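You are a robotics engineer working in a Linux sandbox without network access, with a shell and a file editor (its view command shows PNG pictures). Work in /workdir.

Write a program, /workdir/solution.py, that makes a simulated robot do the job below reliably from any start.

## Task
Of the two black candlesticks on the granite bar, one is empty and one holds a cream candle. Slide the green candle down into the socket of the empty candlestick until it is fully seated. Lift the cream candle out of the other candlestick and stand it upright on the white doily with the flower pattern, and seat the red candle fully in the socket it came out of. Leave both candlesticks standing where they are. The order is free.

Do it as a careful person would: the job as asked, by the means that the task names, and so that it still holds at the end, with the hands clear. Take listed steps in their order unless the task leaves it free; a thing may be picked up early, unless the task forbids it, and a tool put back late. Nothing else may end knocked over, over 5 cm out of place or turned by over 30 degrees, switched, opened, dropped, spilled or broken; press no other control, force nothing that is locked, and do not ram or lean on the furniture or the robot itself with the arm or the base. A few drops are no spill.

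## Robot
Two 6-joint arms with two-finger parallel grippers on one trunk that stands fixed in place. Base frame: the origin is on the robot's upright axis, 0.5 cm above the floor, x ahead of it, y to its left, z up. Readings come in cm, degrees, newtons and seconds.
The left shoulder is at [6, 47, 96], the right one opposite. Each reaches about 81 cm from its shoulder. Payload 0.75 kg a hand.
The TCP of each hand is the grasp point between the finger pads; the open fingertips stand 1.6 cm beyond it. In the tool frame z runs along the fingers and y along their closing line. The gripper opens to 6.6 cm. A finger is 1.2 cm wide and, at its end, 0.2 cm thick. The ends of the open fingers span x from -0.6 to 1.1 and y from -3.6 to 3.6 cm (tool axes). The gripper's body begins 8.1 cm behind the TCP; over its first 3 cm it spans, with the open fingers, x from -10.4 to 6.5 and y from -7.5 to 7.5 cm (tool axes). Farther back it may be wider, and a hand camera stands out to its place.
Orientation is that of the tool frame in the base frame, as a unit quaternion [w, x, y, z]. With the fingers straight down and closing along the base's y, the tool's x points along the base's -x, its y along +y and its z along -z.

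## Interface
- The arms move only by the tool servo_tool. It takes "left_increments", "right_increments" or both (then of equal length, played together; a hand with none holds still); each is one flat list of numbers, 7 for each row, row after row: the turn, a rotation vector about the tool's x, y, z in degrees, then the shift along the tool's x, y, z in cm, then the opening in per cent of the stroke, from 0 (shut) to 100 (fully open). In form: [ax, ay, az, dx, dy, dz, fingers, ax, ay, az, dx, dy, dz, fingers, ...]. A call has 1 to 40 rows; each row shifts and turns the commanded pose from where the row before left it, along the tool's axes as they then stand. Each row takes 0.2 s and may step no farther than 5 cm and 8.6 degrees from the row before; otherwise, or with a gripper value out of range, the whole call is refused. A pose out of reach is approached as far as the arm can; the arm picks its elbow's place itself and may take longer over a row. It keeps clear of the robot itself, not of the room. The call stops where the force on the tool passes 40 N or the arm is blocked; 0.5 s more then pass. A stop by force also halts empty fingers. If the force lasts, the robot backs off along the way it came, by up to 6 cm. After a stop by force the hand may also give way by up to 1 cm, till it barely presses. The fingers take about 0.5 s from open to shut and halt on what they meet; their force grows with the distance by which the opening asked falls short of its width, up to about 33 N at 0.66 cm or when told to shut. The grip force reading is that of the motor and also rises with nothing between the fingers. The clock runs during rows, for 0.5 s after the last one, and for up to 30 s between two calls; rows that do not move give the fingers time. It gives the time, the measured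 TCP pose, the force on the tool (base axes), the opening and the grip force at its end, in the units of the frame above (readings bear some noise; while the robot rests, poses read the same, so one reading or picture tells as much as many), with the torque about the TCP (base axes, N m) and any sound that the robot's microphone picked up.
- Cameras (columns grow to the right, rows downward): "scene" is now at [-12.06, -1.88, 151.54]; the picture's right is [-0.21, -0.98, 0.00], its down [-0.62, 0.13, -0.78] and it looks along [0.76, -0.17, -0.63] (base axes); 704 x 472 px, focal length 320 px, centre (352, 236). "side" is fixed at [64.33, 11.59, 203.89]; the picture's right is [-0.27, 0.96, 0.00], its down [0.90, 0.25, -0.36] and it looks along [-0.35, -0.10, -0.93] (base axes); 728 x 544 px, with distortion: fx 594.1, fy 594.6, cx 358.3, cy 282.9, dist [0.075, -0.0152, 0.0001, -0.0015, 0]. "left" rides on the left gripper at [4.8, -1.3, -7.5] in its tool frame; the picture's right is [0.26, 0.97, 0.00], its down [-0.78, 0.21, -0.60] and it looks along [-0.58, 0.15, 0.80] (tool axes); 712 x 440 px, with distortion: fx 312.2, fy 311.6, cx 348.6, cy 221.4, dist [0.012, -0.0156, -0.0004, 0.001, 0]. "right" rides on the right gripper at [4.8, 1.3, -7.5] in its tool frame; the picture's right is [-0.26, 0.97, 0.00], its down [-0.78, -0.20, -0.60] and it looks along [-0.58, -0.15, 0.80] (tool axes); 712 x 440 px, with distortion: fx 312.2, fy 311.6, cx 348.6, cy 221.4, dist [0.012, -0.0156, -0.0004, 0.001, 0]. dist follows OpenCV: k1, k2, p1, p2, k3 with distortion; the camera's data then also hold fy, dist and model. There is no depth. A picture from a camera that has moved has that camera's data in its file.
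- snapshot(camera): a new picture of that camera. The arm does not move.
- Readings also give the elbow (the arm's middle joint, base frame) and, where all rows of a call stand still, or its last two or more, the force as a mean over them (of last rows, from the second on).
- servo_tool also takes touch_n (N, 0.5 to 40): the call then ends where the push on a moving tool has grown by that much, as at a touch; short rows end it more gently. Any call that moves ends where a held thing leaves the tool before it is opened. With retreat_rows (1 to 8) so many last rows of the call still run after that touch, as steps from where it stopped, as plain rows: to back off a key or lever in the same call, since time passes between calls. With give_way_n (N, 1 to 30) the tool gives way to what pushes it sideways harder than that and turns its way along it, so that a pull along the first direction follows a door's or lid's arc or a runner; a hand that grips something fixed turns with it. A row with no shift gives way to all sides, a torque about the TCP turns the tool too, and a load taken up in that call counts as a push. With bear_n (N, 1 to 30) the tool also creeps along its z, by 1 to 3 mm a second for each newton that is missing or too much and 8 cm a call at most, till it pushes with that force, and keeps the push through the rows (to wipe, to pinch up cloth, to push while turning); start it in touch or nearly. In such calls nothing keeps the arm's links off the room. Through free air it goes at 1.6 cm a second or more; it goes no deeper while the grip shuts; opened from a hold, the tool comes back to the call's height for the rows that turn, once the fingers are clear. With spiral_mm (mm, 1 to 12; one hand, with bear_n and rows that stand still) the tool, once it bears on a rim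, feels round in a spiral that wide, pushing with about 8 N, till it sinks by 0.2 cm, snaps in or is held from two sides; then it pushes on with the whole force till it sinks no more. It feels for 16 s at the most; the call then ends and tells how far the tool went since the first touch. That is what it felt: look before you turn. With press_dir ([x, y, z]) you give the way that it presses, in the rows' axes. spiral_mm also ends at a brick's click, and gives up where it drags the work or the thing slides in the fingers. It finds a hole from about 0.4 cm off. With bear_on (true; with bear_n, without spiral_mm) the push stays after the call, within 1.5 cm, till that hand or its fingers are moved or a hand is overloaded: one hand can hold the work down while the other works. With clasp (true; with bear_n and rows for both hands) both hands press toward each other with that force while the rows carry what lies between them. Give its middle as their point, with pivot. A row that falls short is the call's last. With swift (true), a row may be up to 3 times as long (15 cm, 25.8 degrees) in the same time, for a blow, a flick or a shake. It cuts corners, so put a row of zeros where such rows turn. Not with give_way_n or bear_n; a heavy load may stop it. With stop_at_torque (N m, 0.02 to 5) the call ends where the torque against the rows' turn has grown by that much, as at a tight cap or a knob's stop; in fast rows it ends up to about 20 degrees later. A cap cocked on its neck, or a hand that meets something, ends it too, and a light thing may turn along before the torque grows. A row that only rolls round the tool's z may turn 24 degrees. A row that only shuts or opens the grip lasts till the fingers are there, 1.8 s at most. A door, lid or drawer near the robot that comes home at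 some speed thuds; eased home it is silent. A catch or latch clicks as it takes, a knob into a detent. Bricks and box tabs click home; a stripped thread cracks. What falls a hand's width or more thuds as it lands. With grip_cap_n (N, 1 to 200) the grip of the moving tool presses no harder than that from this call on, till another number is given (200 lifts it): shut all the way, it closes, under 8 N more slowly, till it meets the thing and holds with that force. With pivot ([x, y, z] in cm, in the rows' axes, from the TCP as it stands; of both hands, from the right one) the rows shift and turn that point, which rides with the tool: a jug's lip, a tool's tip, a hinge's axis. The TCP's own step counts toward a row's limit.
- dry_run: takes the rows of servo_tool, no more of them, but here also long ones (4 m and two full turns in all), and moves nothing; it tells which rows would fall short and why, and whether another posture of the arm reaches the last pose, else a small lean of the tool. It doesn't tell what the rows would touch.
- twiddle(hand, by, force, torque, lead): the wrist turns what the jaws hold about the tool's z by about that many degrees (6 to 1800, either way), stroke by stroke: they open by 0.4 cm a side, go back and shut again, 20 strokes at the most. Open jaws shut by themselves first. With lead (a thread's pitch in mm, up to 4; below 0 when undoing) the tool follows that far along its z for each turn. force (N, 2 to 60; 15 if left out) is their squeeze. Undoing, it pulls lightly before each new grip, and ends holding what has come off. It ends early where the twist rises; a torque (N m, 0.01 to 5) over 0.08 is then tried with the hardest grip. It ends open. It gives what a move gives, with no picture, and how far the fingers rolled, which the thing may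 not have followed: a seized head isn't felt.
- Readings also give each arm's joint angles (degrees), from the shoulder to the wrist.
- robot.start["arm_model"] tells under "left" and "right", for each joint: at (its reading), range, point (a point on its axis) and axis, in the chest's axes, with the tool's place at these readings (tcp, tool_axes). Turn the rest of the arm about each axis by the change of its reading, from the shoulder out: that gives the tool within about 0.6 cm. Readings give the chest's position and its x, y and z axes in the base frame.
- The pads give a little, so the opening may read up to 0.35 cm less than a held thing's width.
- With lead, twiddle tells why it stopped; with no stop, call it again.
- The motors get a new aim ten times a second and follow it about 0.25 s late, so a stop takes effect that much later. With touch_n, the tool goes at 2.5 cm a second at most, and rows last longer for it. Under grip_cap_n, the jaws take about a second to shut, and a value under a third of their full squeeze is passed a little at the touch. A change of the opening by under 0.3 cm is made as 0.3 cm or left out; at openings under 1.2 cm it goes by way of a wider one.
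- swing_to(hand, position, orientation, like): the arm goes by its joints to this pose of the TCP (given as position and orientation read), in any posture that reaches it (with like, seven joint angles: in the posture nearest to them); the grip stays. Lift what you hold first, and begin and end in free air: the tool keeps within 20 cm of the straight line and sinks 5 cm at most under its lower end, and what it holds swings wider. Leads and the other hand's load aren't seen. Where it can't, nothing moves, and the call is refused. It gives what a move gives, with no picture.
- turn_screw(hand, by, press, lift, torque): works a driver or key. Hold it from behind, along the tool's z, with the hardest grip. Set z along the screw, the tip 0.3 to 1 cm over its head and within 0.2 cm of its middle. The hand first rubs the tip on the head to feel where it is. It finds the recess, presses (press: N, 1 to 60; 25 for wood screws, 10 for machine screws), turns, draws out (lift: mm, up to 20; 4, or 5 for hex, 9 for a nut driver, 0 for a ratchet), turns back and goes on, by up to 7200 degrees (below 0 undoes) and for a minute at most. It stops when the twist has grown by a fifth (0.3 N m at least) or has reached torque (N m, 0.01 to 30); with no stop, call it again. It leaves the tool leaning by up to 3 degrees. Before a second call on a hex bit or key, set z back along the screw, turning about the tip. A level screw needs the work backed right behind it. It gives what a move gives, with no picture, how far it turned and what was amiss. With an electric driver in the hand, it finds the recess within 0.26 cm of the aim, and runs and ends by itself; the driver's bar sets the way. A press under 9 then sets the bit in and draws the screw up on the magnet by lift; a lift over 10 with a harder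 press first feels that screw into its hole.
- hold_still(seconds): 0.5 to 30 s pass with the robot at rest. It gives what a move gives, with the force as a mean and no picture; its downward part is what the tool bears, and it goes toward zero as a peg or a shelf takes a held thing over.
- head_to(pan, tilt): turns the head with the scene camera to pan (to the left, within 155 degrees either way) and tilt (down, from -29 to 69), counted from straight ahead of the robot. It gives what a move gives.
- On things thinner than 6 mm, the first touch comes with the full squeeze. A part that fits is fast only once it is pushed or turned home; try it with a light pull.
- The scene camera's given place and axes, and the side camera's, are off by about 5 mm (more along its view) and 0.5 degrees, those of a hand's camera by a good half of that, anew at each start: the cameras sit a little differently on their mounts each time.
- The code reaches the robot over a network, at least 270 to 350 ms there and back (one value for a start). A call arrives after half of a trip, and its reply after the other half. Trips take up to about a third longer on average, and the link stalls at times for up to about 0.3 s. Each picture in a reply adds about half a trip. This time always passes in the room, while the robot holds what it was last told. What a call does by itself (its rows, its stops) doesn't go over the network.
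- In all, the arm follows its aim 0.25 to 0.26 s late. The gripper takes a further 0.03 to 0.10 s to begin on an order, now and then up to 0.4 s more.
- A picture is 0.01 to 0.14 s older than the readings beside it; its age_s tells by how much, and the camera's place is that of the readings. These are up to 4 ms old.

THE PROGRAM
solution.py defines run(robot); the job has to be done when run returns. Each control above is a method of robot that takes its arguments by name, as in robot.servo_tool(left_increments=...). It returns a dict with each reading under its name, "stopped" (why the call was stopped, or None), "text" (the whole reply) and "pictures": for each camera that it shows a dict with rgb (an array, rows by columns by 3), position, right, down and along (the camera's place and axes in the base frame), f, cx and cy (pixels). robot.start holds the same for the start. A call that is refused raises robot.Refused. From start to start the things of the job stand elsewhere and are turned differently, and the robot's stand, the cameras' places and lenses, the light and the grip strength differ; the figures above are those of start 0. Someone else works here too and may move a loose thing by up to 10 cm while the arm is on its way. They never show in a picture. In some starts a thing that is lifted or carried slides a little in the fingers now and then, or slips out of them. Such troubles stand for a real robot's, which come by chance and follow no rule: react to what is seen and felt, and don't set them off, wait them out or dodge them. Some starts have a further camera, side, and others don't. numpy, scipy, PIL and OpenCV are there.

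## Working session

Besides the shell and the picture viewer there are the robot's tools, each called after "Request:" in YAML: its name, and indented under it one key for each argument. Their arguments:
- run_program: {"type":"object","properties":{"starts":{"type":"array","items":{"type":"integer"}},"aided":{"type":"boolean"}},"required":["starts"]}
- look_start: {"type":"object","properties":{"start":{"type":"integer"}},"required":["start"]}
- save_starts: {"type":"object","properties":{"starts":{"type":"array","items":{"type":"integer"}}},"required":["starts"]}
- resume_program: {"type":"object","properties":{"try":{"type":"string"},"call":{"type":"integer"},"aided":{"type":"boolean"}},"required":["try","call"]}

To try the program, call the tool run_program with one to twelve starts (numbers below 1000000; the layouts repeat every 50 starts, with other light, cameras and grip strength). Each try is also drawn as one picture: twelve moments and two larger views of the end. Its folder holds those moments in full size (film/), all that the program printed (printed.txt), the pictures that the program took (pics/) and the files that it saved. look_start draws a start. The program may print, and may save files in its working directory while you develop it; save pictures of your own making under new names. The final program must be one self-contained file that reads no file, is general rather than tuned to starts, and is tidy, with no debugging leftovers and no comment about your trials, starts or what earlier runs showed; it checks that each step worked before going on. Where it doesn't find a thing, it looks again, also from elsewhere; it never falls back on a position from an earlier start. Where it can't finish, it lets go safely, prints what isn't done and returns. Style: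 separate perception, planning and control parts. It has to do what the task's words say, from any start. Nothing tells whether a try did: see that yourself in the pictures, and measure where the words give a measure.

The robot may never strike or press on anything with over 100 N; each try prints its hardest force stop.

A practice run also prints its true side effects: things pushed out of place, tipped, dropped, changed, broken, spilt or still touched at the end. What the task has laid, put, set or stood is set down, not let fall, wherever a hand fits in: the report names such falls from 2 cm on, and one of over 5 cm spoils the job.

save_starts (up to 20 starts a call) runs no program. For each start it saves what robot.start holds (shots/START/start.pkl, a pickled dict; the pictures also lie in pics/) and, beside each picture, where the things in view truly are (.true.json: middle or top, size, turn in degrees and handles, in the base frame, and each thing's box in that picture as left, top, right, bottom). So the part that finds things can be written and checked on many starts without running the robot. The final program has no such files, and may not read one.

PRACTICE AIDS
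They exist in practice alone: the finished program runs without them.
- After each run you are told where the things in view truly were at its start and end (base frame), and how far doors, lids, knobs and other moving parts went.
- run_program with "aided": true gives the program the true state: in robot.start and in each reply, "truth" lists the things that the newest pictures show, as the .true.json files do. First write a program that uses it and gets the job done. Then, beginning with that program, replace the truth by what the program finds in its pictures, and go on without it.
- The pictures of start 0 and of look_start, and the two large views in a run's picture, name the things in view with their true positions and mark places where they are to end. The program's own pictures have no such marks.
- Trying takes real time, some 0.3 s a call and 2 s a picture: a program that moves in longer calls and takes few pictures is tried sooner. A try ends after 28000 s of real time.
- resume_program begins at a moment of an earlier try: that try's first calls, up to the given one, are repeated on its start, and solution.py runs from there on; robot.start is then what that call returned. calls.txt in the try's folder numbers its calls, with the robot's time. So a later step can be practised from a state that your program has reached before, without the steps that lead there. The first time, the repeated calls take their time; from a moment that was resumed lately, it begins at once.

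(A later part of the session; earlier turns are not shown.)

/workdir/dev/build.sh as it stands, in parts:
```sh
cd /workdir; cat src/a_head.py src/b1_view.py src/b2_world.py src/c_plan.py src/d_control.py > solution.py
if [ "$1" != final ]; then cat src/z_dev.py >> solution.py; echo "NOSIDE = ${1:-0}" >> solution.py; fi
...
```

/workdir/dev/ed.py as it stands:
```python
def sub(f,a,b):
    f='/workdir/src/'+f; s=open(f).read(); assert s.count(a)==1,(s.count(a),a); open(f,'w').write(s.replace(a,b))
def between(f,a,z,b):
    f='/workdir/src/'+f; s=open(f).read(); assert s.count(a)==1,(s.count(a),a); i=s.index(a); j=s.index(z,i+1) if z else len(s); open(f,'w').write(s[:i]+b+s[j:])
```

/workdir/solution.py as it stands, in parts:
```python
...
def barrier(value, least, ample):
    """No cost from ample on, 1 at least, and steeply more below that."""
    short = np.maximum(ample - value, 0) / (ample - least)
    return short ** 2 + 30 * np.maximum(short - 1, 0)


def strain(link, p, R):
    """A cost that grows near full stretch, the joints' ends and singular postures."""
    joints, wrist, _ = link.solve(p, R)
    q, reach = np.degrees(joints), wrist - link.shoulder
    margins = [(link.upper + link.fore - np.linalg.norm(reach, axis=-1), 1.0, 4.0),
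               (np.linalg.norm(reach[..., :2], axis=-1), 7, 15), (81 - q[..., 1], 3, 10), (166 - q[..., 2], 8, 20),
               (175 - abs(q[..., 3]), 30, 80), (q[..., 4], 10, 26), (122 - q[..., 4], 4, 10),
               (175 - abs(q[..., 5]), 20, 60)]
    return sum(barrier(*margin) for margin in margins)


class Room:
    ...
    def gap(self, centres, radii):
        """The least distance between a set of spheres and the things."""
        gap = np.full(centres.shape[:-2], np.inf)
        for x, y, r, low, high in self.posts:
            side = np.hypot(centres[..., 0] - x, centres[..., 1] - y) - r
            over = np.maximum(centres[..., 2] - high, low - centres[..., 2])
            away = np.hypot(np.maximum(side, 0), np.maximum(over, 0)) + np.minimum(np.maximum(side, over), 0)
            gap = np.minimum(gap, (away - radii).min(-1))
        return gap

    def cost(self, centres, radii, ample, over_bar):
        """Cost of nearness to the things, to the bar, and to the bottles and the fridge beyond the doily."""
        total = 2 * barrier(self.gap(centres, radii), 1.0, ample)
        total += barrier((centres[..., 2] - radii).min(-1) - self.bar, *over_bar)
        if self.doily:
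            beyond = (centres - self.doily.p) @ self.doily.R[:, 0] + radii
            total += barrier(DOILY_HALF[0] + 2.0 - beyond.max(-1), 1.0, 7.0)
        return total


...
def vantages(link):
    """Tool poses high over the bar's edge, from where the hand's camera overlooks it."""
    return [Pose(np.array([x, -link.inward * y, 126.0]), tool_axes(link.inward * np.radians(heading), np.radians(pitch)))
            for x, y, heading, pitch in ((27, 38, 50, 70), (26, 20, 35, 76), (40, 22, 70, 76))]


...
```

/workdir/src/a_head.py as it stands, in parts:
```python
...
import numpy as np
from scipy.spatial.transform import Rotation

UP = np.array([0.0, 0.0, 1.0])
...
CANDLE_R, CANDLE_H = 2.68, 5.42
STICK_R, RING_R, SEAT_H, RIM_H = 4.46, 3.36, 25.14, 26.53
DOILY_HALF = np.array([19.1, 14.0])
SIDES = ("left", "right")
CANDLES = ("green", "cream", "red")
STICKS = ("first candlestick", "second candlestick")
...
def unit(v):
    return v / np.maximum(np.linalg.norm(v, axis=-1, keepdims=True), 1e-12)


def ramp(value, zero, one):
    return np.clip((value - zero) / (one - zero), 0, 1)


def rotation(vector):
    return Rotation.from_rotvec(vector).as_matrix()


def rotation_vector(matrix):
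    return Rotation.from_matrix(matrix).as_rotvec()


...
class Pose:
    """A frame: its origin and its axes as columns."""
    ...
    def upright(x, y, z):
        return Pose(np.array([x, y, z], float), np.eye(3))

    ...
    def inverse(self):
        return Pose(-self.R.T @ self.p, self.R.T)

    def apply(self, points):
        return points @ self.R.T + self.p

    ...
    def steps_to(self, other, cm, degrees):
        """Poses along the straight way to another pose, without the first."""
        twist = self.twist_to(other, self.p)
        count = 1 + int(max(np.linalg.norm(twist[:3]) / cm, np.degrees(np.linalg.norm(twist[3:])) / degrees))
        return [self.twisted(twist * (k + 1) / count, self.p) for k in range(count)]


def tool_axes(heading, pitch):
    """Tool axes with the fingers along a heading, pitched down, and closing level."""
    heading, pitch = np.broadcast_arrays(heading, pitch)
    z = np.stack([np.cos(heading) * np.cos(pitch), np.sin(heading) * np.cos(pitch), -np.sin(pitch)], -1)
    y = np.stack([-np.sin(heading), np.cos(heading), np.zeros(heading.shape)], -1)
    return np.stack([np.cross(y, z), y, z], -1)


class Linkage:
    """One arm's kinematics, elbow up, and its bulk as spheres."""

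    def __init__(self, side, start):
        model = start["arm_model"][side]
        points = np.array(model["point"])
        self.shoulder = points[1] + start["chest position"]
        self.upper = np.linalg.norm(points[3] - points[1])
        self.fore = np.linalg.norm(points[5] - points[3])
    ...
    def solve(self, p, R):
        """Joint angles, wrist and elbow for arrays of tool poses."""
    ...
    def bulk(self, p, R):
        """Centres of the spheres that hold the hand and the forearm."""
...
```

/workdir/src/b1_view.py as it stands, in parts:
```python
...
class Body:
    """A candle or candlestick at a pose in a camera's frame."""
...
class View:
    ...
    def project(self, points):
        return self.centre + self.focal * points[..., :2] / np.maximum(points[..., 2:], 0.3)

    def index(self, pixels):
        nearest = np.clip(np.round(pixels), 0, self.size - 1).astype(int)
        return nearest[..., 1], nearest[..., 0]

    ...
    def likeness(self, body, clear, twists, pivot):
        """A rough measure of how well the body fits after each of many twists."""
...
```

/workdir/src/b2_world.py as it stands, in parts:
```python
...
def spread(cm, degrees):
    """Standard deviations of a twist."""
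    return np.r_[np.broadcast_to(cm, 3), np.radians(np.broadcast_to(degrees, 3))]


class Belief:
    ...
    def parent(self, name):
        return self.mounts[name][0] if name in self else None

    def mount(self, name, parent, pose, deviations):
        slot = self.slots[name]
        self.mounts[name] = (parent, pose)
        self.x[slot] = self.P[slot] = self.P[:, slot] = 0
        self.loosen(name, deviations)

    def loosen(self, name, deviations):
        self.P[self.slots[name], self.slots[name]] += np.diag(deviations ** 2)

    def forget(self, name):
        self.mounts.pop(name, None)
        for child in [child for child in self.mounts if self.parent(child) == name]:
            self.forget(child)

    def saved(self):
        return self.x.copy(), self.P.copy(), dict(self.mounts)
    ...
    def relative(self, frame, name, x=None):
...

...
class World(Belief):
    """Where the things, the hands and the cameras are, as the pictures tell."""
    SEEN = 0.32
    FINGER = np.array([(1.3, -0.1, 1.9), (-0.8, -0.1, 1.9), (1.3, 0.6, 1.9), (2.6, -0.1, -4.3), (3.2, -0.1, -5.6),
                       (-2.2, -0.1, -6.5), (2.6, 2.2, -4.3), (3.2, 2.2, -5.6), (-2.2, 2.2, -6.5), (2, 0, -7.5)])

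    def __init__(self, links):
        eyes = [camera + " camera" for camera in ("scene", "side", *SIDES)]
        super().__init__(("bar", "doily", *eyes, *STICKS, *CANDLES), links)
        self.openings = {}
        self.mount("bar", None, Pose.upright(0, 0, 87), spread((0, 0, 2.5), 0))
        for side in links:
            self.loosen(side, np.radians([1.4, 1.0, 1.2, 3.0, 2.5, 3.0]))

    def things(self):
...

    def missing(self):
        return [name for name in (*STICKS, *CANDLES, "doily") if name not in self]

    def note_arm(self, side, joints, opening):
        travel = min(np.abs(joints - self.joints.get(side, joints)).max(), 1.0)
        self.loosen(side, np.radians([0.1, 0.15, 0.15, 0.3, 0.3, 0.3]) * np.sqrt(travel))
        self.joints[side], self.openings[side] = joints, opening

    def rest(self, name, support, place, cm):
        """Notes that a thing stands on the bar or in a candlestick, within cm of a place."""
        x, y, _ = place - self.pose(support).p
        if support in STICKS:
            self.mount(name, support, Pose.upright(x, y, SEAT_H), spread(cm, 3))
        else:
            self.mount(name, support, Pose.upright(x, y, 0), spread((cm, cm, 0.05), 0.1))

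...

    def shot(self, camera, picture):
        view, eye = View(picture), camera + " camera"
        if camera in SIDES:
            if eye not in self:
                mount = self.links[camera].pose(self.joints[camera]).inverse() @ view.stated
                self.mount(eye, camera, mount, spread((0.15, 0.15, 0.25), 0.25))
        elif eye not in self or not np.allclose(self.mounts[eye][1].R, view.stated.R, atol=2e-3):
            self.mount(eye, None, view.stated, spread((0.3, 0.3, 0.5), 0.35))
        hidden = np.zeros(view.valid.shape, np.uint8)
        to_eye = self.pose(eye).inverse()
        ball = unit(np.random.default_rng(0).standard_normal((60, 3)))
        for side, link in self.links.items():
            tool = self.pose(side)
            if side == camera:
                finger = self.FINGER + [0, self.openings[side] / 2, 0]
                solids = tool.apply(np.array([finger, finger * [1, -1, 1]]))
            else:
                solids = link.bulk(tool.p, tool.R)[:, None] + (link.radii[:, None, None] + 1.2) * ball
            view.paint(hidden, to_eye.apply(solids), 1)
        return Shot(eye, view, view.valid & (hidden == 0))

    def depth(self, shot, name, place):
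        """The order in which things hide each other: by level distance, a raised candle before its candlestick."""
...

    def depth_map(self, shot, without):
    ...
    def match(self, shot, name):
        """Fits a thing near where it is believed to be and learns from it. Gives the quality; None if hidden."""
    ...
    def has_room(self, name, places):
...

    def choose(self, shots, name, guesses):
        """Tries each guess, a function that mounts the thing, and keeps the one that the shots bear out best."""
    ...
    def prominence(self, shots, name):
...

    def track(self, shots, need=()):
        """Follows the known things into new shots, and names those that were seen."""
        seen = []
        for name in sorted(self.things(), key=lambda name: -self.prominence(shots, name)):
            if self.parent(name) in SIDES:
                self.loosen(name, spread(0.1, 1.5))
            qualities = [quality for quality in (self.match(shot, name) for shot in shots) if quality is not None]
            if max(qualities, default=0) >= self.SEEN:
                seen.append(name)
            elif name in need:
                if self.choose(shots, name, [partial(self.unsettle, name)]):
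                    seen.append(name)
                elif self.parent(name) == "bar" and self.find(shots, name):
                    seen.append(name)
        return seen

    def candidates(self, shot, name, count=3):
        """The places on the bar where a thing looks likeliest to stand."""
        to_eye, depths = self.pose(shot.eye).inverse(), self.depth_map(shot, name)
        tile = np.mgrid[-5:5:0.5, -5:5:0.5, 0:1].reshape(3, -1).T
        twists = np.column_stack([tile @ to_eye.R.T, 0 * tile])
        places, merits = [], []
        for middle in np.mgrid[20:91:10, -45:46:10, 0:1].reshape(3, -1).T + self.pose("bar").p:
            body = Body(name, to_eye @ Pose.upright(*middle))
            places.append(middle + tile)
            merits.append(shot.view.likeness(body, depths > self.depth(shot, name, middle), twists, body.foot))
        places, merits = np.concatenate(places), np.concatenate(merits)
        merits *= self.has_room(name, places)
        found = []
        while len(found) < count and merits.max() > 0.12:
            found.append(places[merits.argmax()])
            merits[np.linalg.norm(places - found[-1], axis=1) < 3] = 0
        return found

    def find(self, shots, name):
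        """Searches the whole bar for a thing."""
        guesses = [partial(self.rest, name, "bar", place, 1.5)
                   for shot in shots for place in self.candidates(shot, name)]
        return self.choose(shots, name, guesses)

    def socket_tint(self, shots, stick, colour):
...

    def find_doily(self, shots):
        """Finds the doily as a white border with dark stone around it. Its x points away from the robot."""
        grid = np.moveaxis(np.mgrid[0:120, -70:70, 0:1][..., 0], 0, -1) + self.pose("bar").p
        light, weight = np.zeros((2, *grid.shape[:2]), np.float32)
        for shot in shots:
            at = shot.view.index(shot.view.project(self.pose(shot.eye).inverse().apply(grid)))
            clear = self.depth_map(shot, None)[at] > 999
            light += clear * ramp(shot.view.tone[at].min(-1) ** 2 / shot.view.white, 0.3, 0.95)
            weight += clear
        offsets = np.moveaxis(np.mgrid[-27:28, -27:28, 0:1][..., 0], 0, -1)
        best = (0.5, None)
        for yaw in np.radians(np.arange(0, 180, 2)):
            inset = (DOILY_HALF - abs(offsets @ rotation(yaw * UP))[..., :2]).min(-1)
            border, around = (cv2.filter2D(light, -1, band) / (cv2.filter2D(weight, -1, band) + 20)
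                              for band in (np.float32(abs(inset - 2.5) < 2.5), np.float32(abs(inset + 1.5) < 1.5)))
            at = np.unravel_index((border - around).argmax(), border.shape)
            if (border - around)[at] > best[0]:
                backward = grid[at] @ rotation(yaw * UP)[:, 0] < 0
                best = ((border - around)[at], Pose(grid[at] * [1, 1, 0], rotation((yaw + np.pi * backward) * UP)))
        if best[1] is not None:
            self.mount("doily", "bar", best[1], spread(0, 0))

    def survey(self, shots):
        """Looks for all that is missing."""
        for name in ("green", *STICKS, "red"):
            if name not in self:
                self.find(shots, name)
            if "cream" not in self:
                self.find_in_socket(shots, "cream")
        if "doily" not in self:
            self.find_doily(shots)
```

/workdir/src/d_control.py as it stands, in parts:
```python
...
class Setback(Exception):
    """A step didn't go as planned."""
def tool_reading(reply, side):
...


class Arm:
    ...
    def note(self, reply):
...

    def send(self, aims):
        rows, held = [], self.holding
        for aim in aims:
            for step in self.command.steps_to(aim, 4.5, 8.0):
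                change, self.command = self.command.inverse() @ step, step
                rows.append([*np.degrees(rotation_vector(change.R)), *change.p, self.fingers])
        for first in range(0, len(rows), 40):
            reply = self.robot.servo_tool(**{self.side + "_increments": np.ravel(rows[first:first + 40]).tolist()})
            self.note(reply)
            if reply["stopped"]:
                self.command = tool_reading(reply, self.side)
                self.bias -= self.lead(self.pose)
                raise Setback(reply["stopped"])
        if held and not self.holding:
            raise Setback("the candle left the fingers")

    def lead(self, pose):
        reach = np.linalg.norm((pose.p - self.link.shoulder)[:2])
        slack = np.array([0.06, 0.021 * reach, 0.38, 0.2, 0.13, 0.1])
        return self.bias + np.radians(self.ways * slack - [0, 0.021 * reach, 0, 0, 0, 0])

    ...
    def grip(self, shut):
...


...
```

```bash
cd /workdir && mkdir -p old/v2 && cp src/*.py old/v2/ && cd dev && python3 - <<'E'
from ed import *
sub('a_head.py','from scipy.spatial.transform import Rotation','from scipy.spatial import ConvexHull\nfrom scipy.spatial.transform import Rotation')
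sub('a_head.py','''class Linkage:''','''def bearing(R):
    """The heading and the pitch of tool axes."""
    return np.arctan2(-R[..., 0, 1], R[..., 1, 1]), np.arctan2(-R[..., 2, 2], -R[..., 2, 0])


def level_directions(step, end=360):
    return [rotation(np.radians(degrees) * UP)[:, 0] for degrees in range(0, end, step)]


def at_rest(place, axis):
    """The stable pose nearest to an axis of a candle on a level top, with its middle over a place."""
    if axis[2] > 0.7:
        return Pose.upright(*place)
    if axis[2] < -0.7:
        return Pose.upright(*place) @ END_OVER_END
    R = tool_axes(np.arctan2(axis[1], axis[0]), 0.0)
    return Pose(place + CANDLE_R * UP - R @ MIDDLE, R)


class Linkage:''')
sub('a_head.py','''def tool_axes(heading, pitch):''','''END_OVER_END = Pose(CANDLE_H * UP, np.diag([1.0, -1.0, -1.0]))


def tool_axes(heading, pitch):''')
sub('a_head.py','STICK_R, RING_R,','MIDDLE = CANDLE_H / 2 * UP\nSTICK_R, RING_R,')

f='b2_world.py'
sub(f,'''        self.openings = {}
''','''        self.openings, self.fallen = {}, set()
''')
sub(f,'''    def forget(self, name):
        self.mounts.pop(name, None)
        for child in [child for child in self.mounts if self.parent(child) == name]:
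            self.forget(child)

''','')
sub(f,'''    def mount(self, name, parent, pose, deviations):''','''    def children(self, name):
        return [child for child in self.mounts if self.parent(child) == name]

    def mount(self, name, parent, pose, deviations):''')
between(f,'    def missing(self):','    def note_arm','''    def missing(self, names=(*STICKS, *CANDLES, "doily")):
        return [name for name in names if name not in self]

    def load(self, holder):
        """The candle in a hand or a candlestick, or None."""
        return next((name for name in CANDLES if self.parent(name) == holder), None)

''')
sub(f,'''    def children(self, name):
        return [child for child in self.mounts if self.parent(child) == name]

''','')
between(f,'    def rest(self','    def shot(self','''    def rest(self, name, support, place, cm, axis=UP):
        """Notes that a thing rests on the bar or in a candlestick, within cm of a place."""
        place = (place - self.pose(support).p) * [1, 1, 0] + (support in STICKS) * SEAT_H * UP
        self.mount(name, support, at_rest(place, axis), spread(0.05, 0.1))
        self.unsettle(name, cm)

    def unsettle(self, name, cm):
        """Allows for a thing having been nudged in the ways that its support leaves free."""
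        if self.parent(name) != "bar":
            self.loosen(name, spread(0.6 * cm, 8 * cm))
        elif abs(self.pose(name).R[2, 2]) < 0.5:
            self.loosen(name, spread((0, cm, cm), (10 * cm, 0, 0)))
        else:
            self.loosen(name, spread((cm, cm, 0), 0))

    def hold(self, name, side):
        self.mount(name, side, self.relative(side, name), spread(0.3, 3))
        self.fallen.discard(name)

    def lose(self, name):
        """Notes that a thing's place is unknown. A lost candle may rest any way up."""
        if self.load(name):
            self.lose(self.load(name))
        del self.mounts[name]
        if name in CANDLES:
            self.fallen.add(name)

''')
between(f,'    def track(self','    def find_doily','''    def track(self, shots, need=()):
        """Follows the known things into new shots, and names those that were seen."""
        seen = []
        for name in sorted(self.things(), key=lambda name: -self.prominence(shots, name)):
            if self.parent(name) in SIDES:
                self.loosen(name, spread(0.1, 1.5))
            qualities = [quality for quality in (self.match(shot, name) for shot in shots) if quality is not None]
            sought = name in need or max(qualities, default=1) < self.GONE
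            if max(qualities, default=0) >= self.SEEN or (sought and self.find_again(shots, name)):
                seen.append(name)
                self.settle_wick(shots, name)
        return seen

    def find_again(self, shots, name):
        if self.choose(shots, name, [partial(self.unsettle, name, 1.5)]):
            return True
        return self.parent(name) == "bar" and self.find(shots, name)

    def candidates(self, shot, name, axes):
        """The places on the bar, each with one of the axes, where a thing looks likeliest to rest."""
        to_eye, depths = self.pose(shot.eye).inverse(), self.depth_map(shot, name)
        tile = np.mgrid[-5:5:0.5, -5:5:0.5, 0:1].reshape(3, -1).T
        twists = np.column_stack([tile @ to_eye.R.T, 0 * tile])
        places, merits = [], []
        for middle in np.mgrid[20:91:10, -45:46:10, 0:1].reshape(3, -1).T + self.pose("bar").p:
            clear = depths > self.depth(shot, name, middle)
            bodies = [Body(name, to_eye @ at_rest(middle, axis)) for axis in axes]
            places.append(middle + tile)
            merits.append([shot.view.likeness(body, clear, twists, body.foot) for body in bodies])
        places, merits = np.concatenate(places), np.concatenate(merits, 1)
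        merits *= self.has_room(name, places)
        found = []
        while len(found) < 2 + len(axes) and merits.max() > 0.12:
            k, i = np.unravel_index(merits.argmax(), merits.shape)
            found.append((places[i], axes[k]))
            merits[k, np.linalg.norm(places - places[i], axis=1) < 3] = 0
        return found

    def find(self, shots, name):
        """Searches the whole bar for a thing."""
        axes = [UP, *level_directions(30, 180)] if name in self.fallen else [UP]
        guesses = [partial(self.rest, name, "bar", place, 1.5, axis)
                   for shot in shots for place, axis in self.candidates(shot, name, axes)]
        return self.choose(shots, name, guesses)

    def settle_wick(self, shots, name):
        """Tells a fallen candle's ends apart by the wick, a dark spot in the middle of its top."""
        disc = np.mgrid[-1.4:1.5:0.1, -1.4:1.5:0.1, 0:1].reshape(3, -1).T
        for shot in shots if name in self.fallen else ():
            pose = self.relative(shot.eye, name)
            top_shows = pose.apply(MIDDLE) @ pose.R[:, 2] < 0
            end = pose @ Pose.upright(0, 0, CANDLE_H * top_shows)
            at = shot.view.index(shot.view.project(end.apply(disc)))
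            clear = self.depth_map(shot, name)[at] > self.depth(shot, name, self.pose(name).p)
            pixels_per_cm = shot.view.focal[0] * abs(end.p @ end.R[:, 2]) / (end.p @ end.p)
            if clear.all() and pixels_per_cm > 3:
                light = shot.view.tone[at].max(-1) ** 2
                has_wick = light[np.linalg.norm(disc, axis=1) < 0.9].min() < 0.85 * np.median(light)
                if has_wick != top_shows:
                    self.rest(name, "bar", self.pose(name).apply(MIDDLE), 0.5, -self.pose(name).R[:, 2])

    def socket_tint(self, shots, stick, colour):
        """The share of a socket's mouth that shows a colour, seen from above; 0 if it is hidden."""
        mouth = np.mgrid[-1.5:1.6, -1.5:1.6, 0:1].reshape(3, -1).T + (RIM_H + 0.3) * UP
        tints = []
        for shot in shots:
            if unit(self.relative(stick, shot.eye).p - RIM_H * UP)[2] > 0.25:
                at = shot.view.index(shot.view.project(self.relative(shot.eye, stick).apply(mouth)))
                clear = self.depth_map(shot, stick)[at] > self.depth(shot, stick, self.pose(stick).p) - RING_R
                tints += list(shot.view.tints[colour][at][clear])
        return np.mean(tints) if len(tints) >= 6 else 0.0

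    def find_in_socket(self, shots, name):
        for stick in STICKS:
            if stick in self and name not in self and self.socket_tint(shots, stick, name) > 0.8:
                self.rest(name, stick, self.pose(stick).p, 0.35)

''')
sub(f,'    SEEN = 0.32\n','    SEEN, GONE = 0.32, 0.05\n')
sub(f,'for shot in shots if name in self.fallen else ():','for shot in shots if name in self.fallen and self.parent(name) == "bar" else ():')
between(f,'    def survey(self',None,'''    def survey(self, shots):
        """Looks for all that is missing."""
        for name in ("green", *STICKS, "red", "cream"):
            for colour in CANDLES:
                self.find_in_socket(shots, colour)
            if name not in self and (name != "cream" or name in self.fallen) and self.find(shots, name):
                self.settle_wick(shots, name)
        if "doily" not in self:
            self.find_doily(shots)


''')
E
cat > /workdir/src/c_plan.py <<'E'
# ------------------------------------------------------------------- planning

GRIP_H, STAND_OFF, LIFT = 3.9, 9.0, 4.0
GRIP_PITCHES = np.radians(np.arange(-74, 167, 4))
HEADINGS = np.radians(np.arange(-180, 180, 6))
EASY, TOO_RISKY = 1.5, 8.0


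def barrier(value, least, ample):
    """No cost from ample on, 1 at least, and steeply more below that."""
    short = np.maximum(ample - value, 0) / (ample - least)
    return short ** 2 + 30 * np.maximum(short - 1, 0)


def strain(link, p, R):
    """A cost that grows near full stretch, the joints' ends and singular postures."""
    joints, wrist, _ = link.solve(p, R)
    q, reach = np.degrees(joints), wrist - link.shoulder
    margins = [(link.upper + link.fore - np.linalg.norm(reach, axis=-1), 1.0, 4.0),
               (np.linalg.norm(reach[..., :2], axis=-1), 7, 15), (81 - q[..., 1], 3, 10), (166 - q[..., 2], 8, 20),
               (175 - abs(q[..., 3]), 30, 80), (q[..., 4], 10, 26), (122 - q[..., 4], 4, 10),
               (175 - abs(q[..., 5]), 12, 45)]
    return sum(barrier(*margin) for margin in margins)


class Room:
    """What an arm has to keep clear of, and the part of the bar that the things on it vouch for."""
    STICK_BULK = [(4.2, 0, 2.0), (2.5, 2, 7), (3.9, 7, 17), (2.2, 17, 24), (STICK_R, 24, SEAT_H),
                  (RING_R, SEAT_H, RIM_H)]

    def __init__(self, world, side, without):
        self.bar = world.pose("bar").p[2]
        self.doily = world.pose("doily") if "doily" in world else None
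        x, y, z = world.pose(SIDES[1 - SIDES.index(side)]).apply(-11 * UP)
        self.posts = [(x, y, 9.0, z - 12, z + 20)]
        for name in world.things():
            pose = world.pose(name)
            if name in STICKS and name not in without:
                self.posts += [(*pose.p[:2], r, self.bar + low, self.bar + high) for r, low, high in self.STICK_BULK]
            elif name not in without:
                x, y, z = pose.apply(MIDDLE)
                self.posts.append((x, y, CANDLE_R + np.hypot(*pose.R[:2, 2]), z - CANDLE_H / 2, z + CANDLE_H / 2 + 0.5))
        if self.doily:
            corners = self.doily.apply(np.array([(x, y, 0) for x in (-1, 1) for y in (-1, 1)]) * [*DOILY_HALF, 0])
            feet = [world.pose(name).apply(MIDDLE) for name in world.things() if world.parent(name) == "bar"]
            self.borders = ConvexHull(np.vstack([corners, *feet])[:, :2]).equations

    def overhang(self, points):
        """How far points lie outside of the known part of the bar."""
        return (points[..., :2] @ self.borders[:, :2].T + self.borders[:, 2]).max(-1)

    def gap(self, centres, radii):
        """The least distance between a set of spheres and the things."""
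        gap = np.full(centres.shape[:-2], np.inf)
        for x, y, r, low, high in self.posts:
            side = np.hypot(centres[..., 0] - x, centres[..., 1] - y) - r
            over = np.maximum(centres[..., 2] - high, low - centres[..., 2])
            away = np.hypot(np.maximum(side, 0), np.maximum(over, 0)) + np.minimum(np.maximum(side, over), 0)
            gap = np.minimum(gap, (away - radii).min(-1))
        return gap

    def cost(self, centres, radii, ample, over_bar):
        """Cost of nearness to the things, to the bar, and to the bottles and the fridge beyond the doily."""
        total = 2 * barrier(self.gap(centres, radii), 1.0, ample)
        total += barrier((centres[..., 2] - radii).min(-1) - self.bar, *over_bar)
        if self.doily:
            beyond = (centres - self.doily.p) @ self.doily.R[:, 0] + radii
            total += barrier(DOILY_HALF[0] + 2.0 - beyond.max(-1), 1.0, 7.0)
        return total


@dataclass
class Station:
    """How one hand takes or puts a candle at a pose: the least cost and the tool's axes for each pitch of the grip."""
    side: str
    support: str
    pose: Pose
    costs: np.ndarray
    axes: np.ndarray


@dataclass
class Transfer:
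    """How one hand brings a candle from a source pose to a goal on a support: the tool's axes at both."""
    cost: float
    side: str
    source: Pose
    take: np.ndarray
    support: str
    goal: Pose
    put: np.ndarray


def grip_point(pose):
    return pose.apply((CANDLE_H - GRIP_H if pose.R[2, 2] < -0.7 else GRIP_H) * UP)


def stations(world, colour, support, pose, slant, extra=0.0):
    """Both hands' stations at a candle's pose, with fingers that slant down by about that angle preferred."""
    R = pose.R @ tool_axes(HEADINGS if abs(pose.R[2, 2]) > 0.5 else np.zeros(1), GRIP_PITCHES[:, None])
    heading, pitch = bearing(R)
    back = -R[..., 2]
    p = grip_point(pose) + np.array([0 * back, 0.5 * STAND_OFF * back, STAND_OFF * back, 0 * back + LIFT * UP])
    unfit = (back[..., 2] < 0.2) | ((support in STICKS) & (abs(np.degrees(pitch) - 48) > 28))
    liking = extra + 0.75 * (np.minimum(pitch, np.pi - pitch) - slant) ** 2 + 0.2 * (pitch > np.pi / 2) + 1e3 * unfit
    found = []
    for side, link in world.links.items():
        x, y, _ = pose.p - link.shoulder
        cost = liking + 0.3 * (1 - np.cos(heading - np.arctan2(y, x))) + strain(link, p, R).max(0)
        fit = cost < TOO_RISKY
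        room = Room(world, side, (colour, support))
        cost[fit] += room.cost(link.bulk(p[:, fit], R[fit]), link.radii, 5.0, (0.6, 1.8)).max(0)
        cost[~fit] += 1e3
        found.append(Station(side, support, pose, cost.min(1), R[np.arange(len(R)), cost.argmin(1)]))
    return found


def best_transfer(takes, puts):
    options = []
    for take in takes:
        for put in puts:
            if take.side == put.side:
                costs = take.costs + put.costs
                k = costs.argmin()
                options.append(Transfer(costs[k], take.side, take.pose, take.axes[k], put.support, put.pose, put.axes[k]))
    return min(options, key=lambda option: option.cost)


def free_places(world, colour):
    """Places on the known part of the bar with room for a candle."""
    room = Room(world, SIDES[0], (colour,))
    places = np.mgrid[15:95:6, -50:50:6, 0:1].reshape(3, -1).T + room.bar * UP
    return places[(room.overhang(places) < -2.5) & (room.gap((places + MIDDLE)[:, None], CANDLE_R) > 4)]


def goals_on(world, target, colour):
    """Places with their extra costs: a candlestick's seat, the doily's inner part, or anywhere on the bar."""
    if target in STICKS:
        return [(world.pose(target).apply(SEAT_H * UP), 0.0)]
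    if target == "bar":
        return [(place, 0.0) for place in free_places(world, colour)]
    return [(world.pose("doily").apply(np.array([x, y, 0.1])), 0.01 * (x * x + y * y))
            for x in (-8, -4, 0, 4) for y in (-6, -3, 0, 3, 6)]


def plan_transfer(world, colour, target, slant):
    """The next transfer of a candle: to its target, or first to a place on the bar from where that is easier."""
    holder, pose = world.parent(colour), world.pose(colour)
    if holder in SIDES:
        miss = abs(GRIP_PITCHES - bearing(world.relative(colour, holder).R)[1])
        takes = [Station(holder, holder, pose, 1e4 * (miss > miss.min()), [world.pose(holder).R] * len(miss))]
    else:
        takes = stations(world, colour, holder, Pose(pose.p, at_rest(pose.p, pose.R[:, 2]).R), slant)
    support = target if target in STICKS else "bar"
    puts = [station for place, extra in goals_on(world, target, colour)
            for station in stations(world, colour, support, at_rest(place, UP), slant, extra)]
    direct = best_transfer(takes, puts)
    options = [(direct.cost, direct)]
    if direct.cost > EASY:
        for place in free_places(world, colour):
            for axis in [UP] if pose.R[2, 2] > 0.7 else [UP, *level_directions(45)]:
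                relays = stations(world, colour, "bar", at_rest(place, axis), slant, 0.6 - 0.3 * axis[2])
                first = best_transfer(takes, relays)
                options.append((first.cost + best_transfer(relays, puts).cost, first))
    return min(options, key=lambda option: option[0])[1]


def vantages(link):
    """Tool poses high over the bar's edge, from where the hand's camera overlooks it."""
    return [Pose(np.array([x, -link.inward * y, 126.0]), tool_axes(*np.radians([link.inward * heading, pitch])))
            for x, y, heading, pitch in ((27, 38, 50, 70), (26, 20, 35, 76), (40, 22, 70, 76))]


class Router:
    """Finds clear ways for one hand and its load. A waypoint is x, y, z, heading and pitch."""

    def __init__(self, world, side):
        colour = world.load(side)
        self.link, self.room = world.links[side], Room(world, side, (colour,))
        self.load = world.relative(side, colour).apply(MIDDLE) if colour else None

    def waypoint(self, pose):
        heading, pitch = bearing(pose.R)
        return np.r_[pose.p, np.unwrap([self.link.joints(pose)[0], heading])[1], pitch]

    def hazard(self, way):
        p, R = way[..., :3], tool_axes(way[..., 3], way[..., 4])
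        centres, radii = self.link.bulk(p, R), self.link.radii
        if self.load is not None:
            centres, radii = np.concatenate([centres, (p + R @ self.load)[..., None, :]], -2), np.r_[radii, 3.3]
        return strain(self.link, p, R) + self.room.cost(centres, radii, 7.0, (1.0, 3.0))

    def safest(self, poses):
        return min(poses, key=lambda pose: self.hazard(self.waypoint(pose)))

    def clear_of(self, pose):
        """The end of the straight way out from among the things: up with a load, else backward."""
        cm = np.arange(10.0)
        way = self.waypoint(pose) + cm[:, None] * np.r_[-pose.R[:, 2] if self.load is None else UP, 0, 0]
        return way[(self.hazard(way) + 0.15 * cm).argmin()]

    def appraise(self, knots):
        """The ways through sets of knots, with their costs and their greatest hazards."""
        legs = np.diff(knots, axis=1)
        ways = (knots[:, :-1, None] + np.linspace(0, 1, 8)[1:, None] * legs[:, :, None]).reshape(len(knots), -1, 5)
        lengths, hazards = np.linalg.norm(legs * [1, 1, 1, 20, 20], axis=-1), self.hazard(ways)
        costs = hazards.max(1) + 2 * hazards.mean(1) + 0.01 * lengths.sum(1) + 0.0004 * (lengths ** 2).sum(1)
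        if self.load is not None:
            costs += ramp(self.room.overhang(ways), -3, 12).mean(1)
        return ways, costs, hazards.max(1)

    def route(self, start, end):
        """A way between two tool poses as (risk, poses), by a cross-entropy search over three via points."""
        line = np.linspace(self.clear_of(start), self.clear_of(end), 5)
        inner = np.array([0, 1, 1, 1, 0])[:, None]
        home = inner * np.r_[unit((self.link.shoulder - line[2, :3]) * [1, 1, 0]), 0, 0]
        rise = inner * (self.room.bar + 40 - line) * [0, 0, 1, 0, 0]
        random = np.random.default_rng(0)
        best = (np.inf, None, None)
        for mean in (line, line + 12 * home, line + rise + 5 * home):
            width = inner * [6, 6, 6, 0.25, 0.2 * (self.load is None)]
            for _ in range(10):
                knots = mean + width * random.standard_normal((60, 5, 5))
                knots[0] = mean
                ways, costs, risks = self.appraise(knots)
                elite = costs.argsort()[:8]
                if costs[elite[0]] < best[0]:
                    best = (costs[elite[0]], risks[elite[0]], ways[elite[0]])
                mean, width = knots[elite].mean(0), (width + knots[elite].std(0)) / 2
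        way = np.vstack([line[0], best[2]])
        kept = [w for k, w in enumerate(way[:-2]) if k % 7 == 0 or np.linalg.norm(w - way[k - 1]) > 0.7]
        return best[1], [Pose(w[:3], tool_axes(w[3], w[4])) for w in kept] + [Pose(way[-1, :3], end.R), end]


E
```

```text
(no output)
```

```bash
cd /workdir/dev && python3 - <<'E'
from ed import *
f='c_plan.py'
sub(f,'''"""The ways through sets of knots, with their costs and their greatest hazards."""''','''"""The costs and the greatest hazards of the ways through sets of knots."""''')
sub(f,'return ways, costs, hazards.max(1)','return costs, hazards.max(1)')
sub(f,'ways, costs, risks = self','costs, risks = self')
sub(f,'risks[elite[0]], ways[elite[0]])','risks[elite[0]], knots[elite[0]])')
between(f,'        way = np.vstack([line[0], best[2]])',None,'''        vias = [Pose(knot[:3], tool_axes(*knot[3:])) for knot in best[2][1:-1]]
        return best[1], [Pose(line[0, :3], start.R), *vias, Pose(line[-1, :3], end.R), end]


def socket_viewpoints(seat, R):
    """Tool poses beside a socket, from where the held candle doesn't hide it."""
    return [Pose(seat - R @ [-1.5, aside, 12.5], R) for aside in (-9.2, 9.2)]


''')
f='d_control.py'
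between(f,'    def send(self','    def lead','''    def send(self, aims):
        held, steps = self.holding, [self.command]
        for aim in aims:
            steps += steps[-1].steps_to(aim, 4.5, 8.0)
        for first in range(0, len(steps) - 1, 40):
            batch = steps[first:first + 41]
            changes = [before.inverse() @ after for before, after in zip(batch, batch[1:])]
            rows = [[*np.degrees(rotation_vector(change.R)), *change.p, self.fingers] for change in changes]
            reply = self.robot.servo_tool(**{self.side + "_increments": np.ravel(rows).tolist()})
            self.note(reply)
            self.command = batch[-1]
            if reply["stopped"]:
                self.command = tool_reading(reply, self.side)
                self.bias -= self.lead(self.pose)
                raise Setback(reply["stopped"])
        if held and self.fingers == 0 and not self.holding:
            raise Setback("the candle left the fingers")

''')
E
grep -n "bias" /workdir/src/d_control.py; grep -A8 "## stopped" /workdir/runs/009_start0/dev.txt | cut -c1-150
```

```text
18:        self.bias, self.ways = np.zeros(6), np.zeros(6)
47:                self.bias -= self.lead(self.pose)
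55:        return self.bias + np.radians(self.ways * slack - [0, 0.021 * reach, 0, 0, 0, 0])
71:        self.bias += learn * np.clip(joints[-1] - self.link.joints(self.pose), -0.03, 0.03)
## stopped in row 8 (right hand): the held thing left the tool; the commanded pose is now the measured one
LOOK 25 call 84 t=181 fi/ri 0.70, fi/sc 0.66, cr/ri 0.60, cr/sc 0.19, se/sc 0.74, gr/ri 0.48, gr/sc 0.78
     err fi[ 0.53 -0.26  0.25] se[ 0.5  -0.29  0.28] gr[ 0.44 -0.3   0.24] tilt 1/0 cr[ 0.29 -0.25  0.18] [([52.7, 11.5, 114.4], 0), ([71.4, -18.6, 89
     seated green [-0.07 -0.14  0.04]
   route risk 0.00
   move 85 r 26 to [ 27. -38. 126.] off [ 0.6   0.25 -0.68] ----++ F8
   grip False 6.59
LOOK 26 call 88 t=192 re/ri 0.28, re/sc 0.21, re/ri 0.27, re/sc 0.21, re/ri 0.27, re/sc 0.15, re/ri 0.28, re/sc 0.24, re/ri 0.26, re/sc 0.23, re/ri 0.
     err fi[ 0.53 -0.26  0.25] se[ 0.5  -0.29  0.28] gr[ 0.44 -0.3   0.24] tilt 1/0 cr[ 0.29 -0.25  0.18] [([52.7, 11.5, 114.4], 0), ([71.4, -18.6, 89
```

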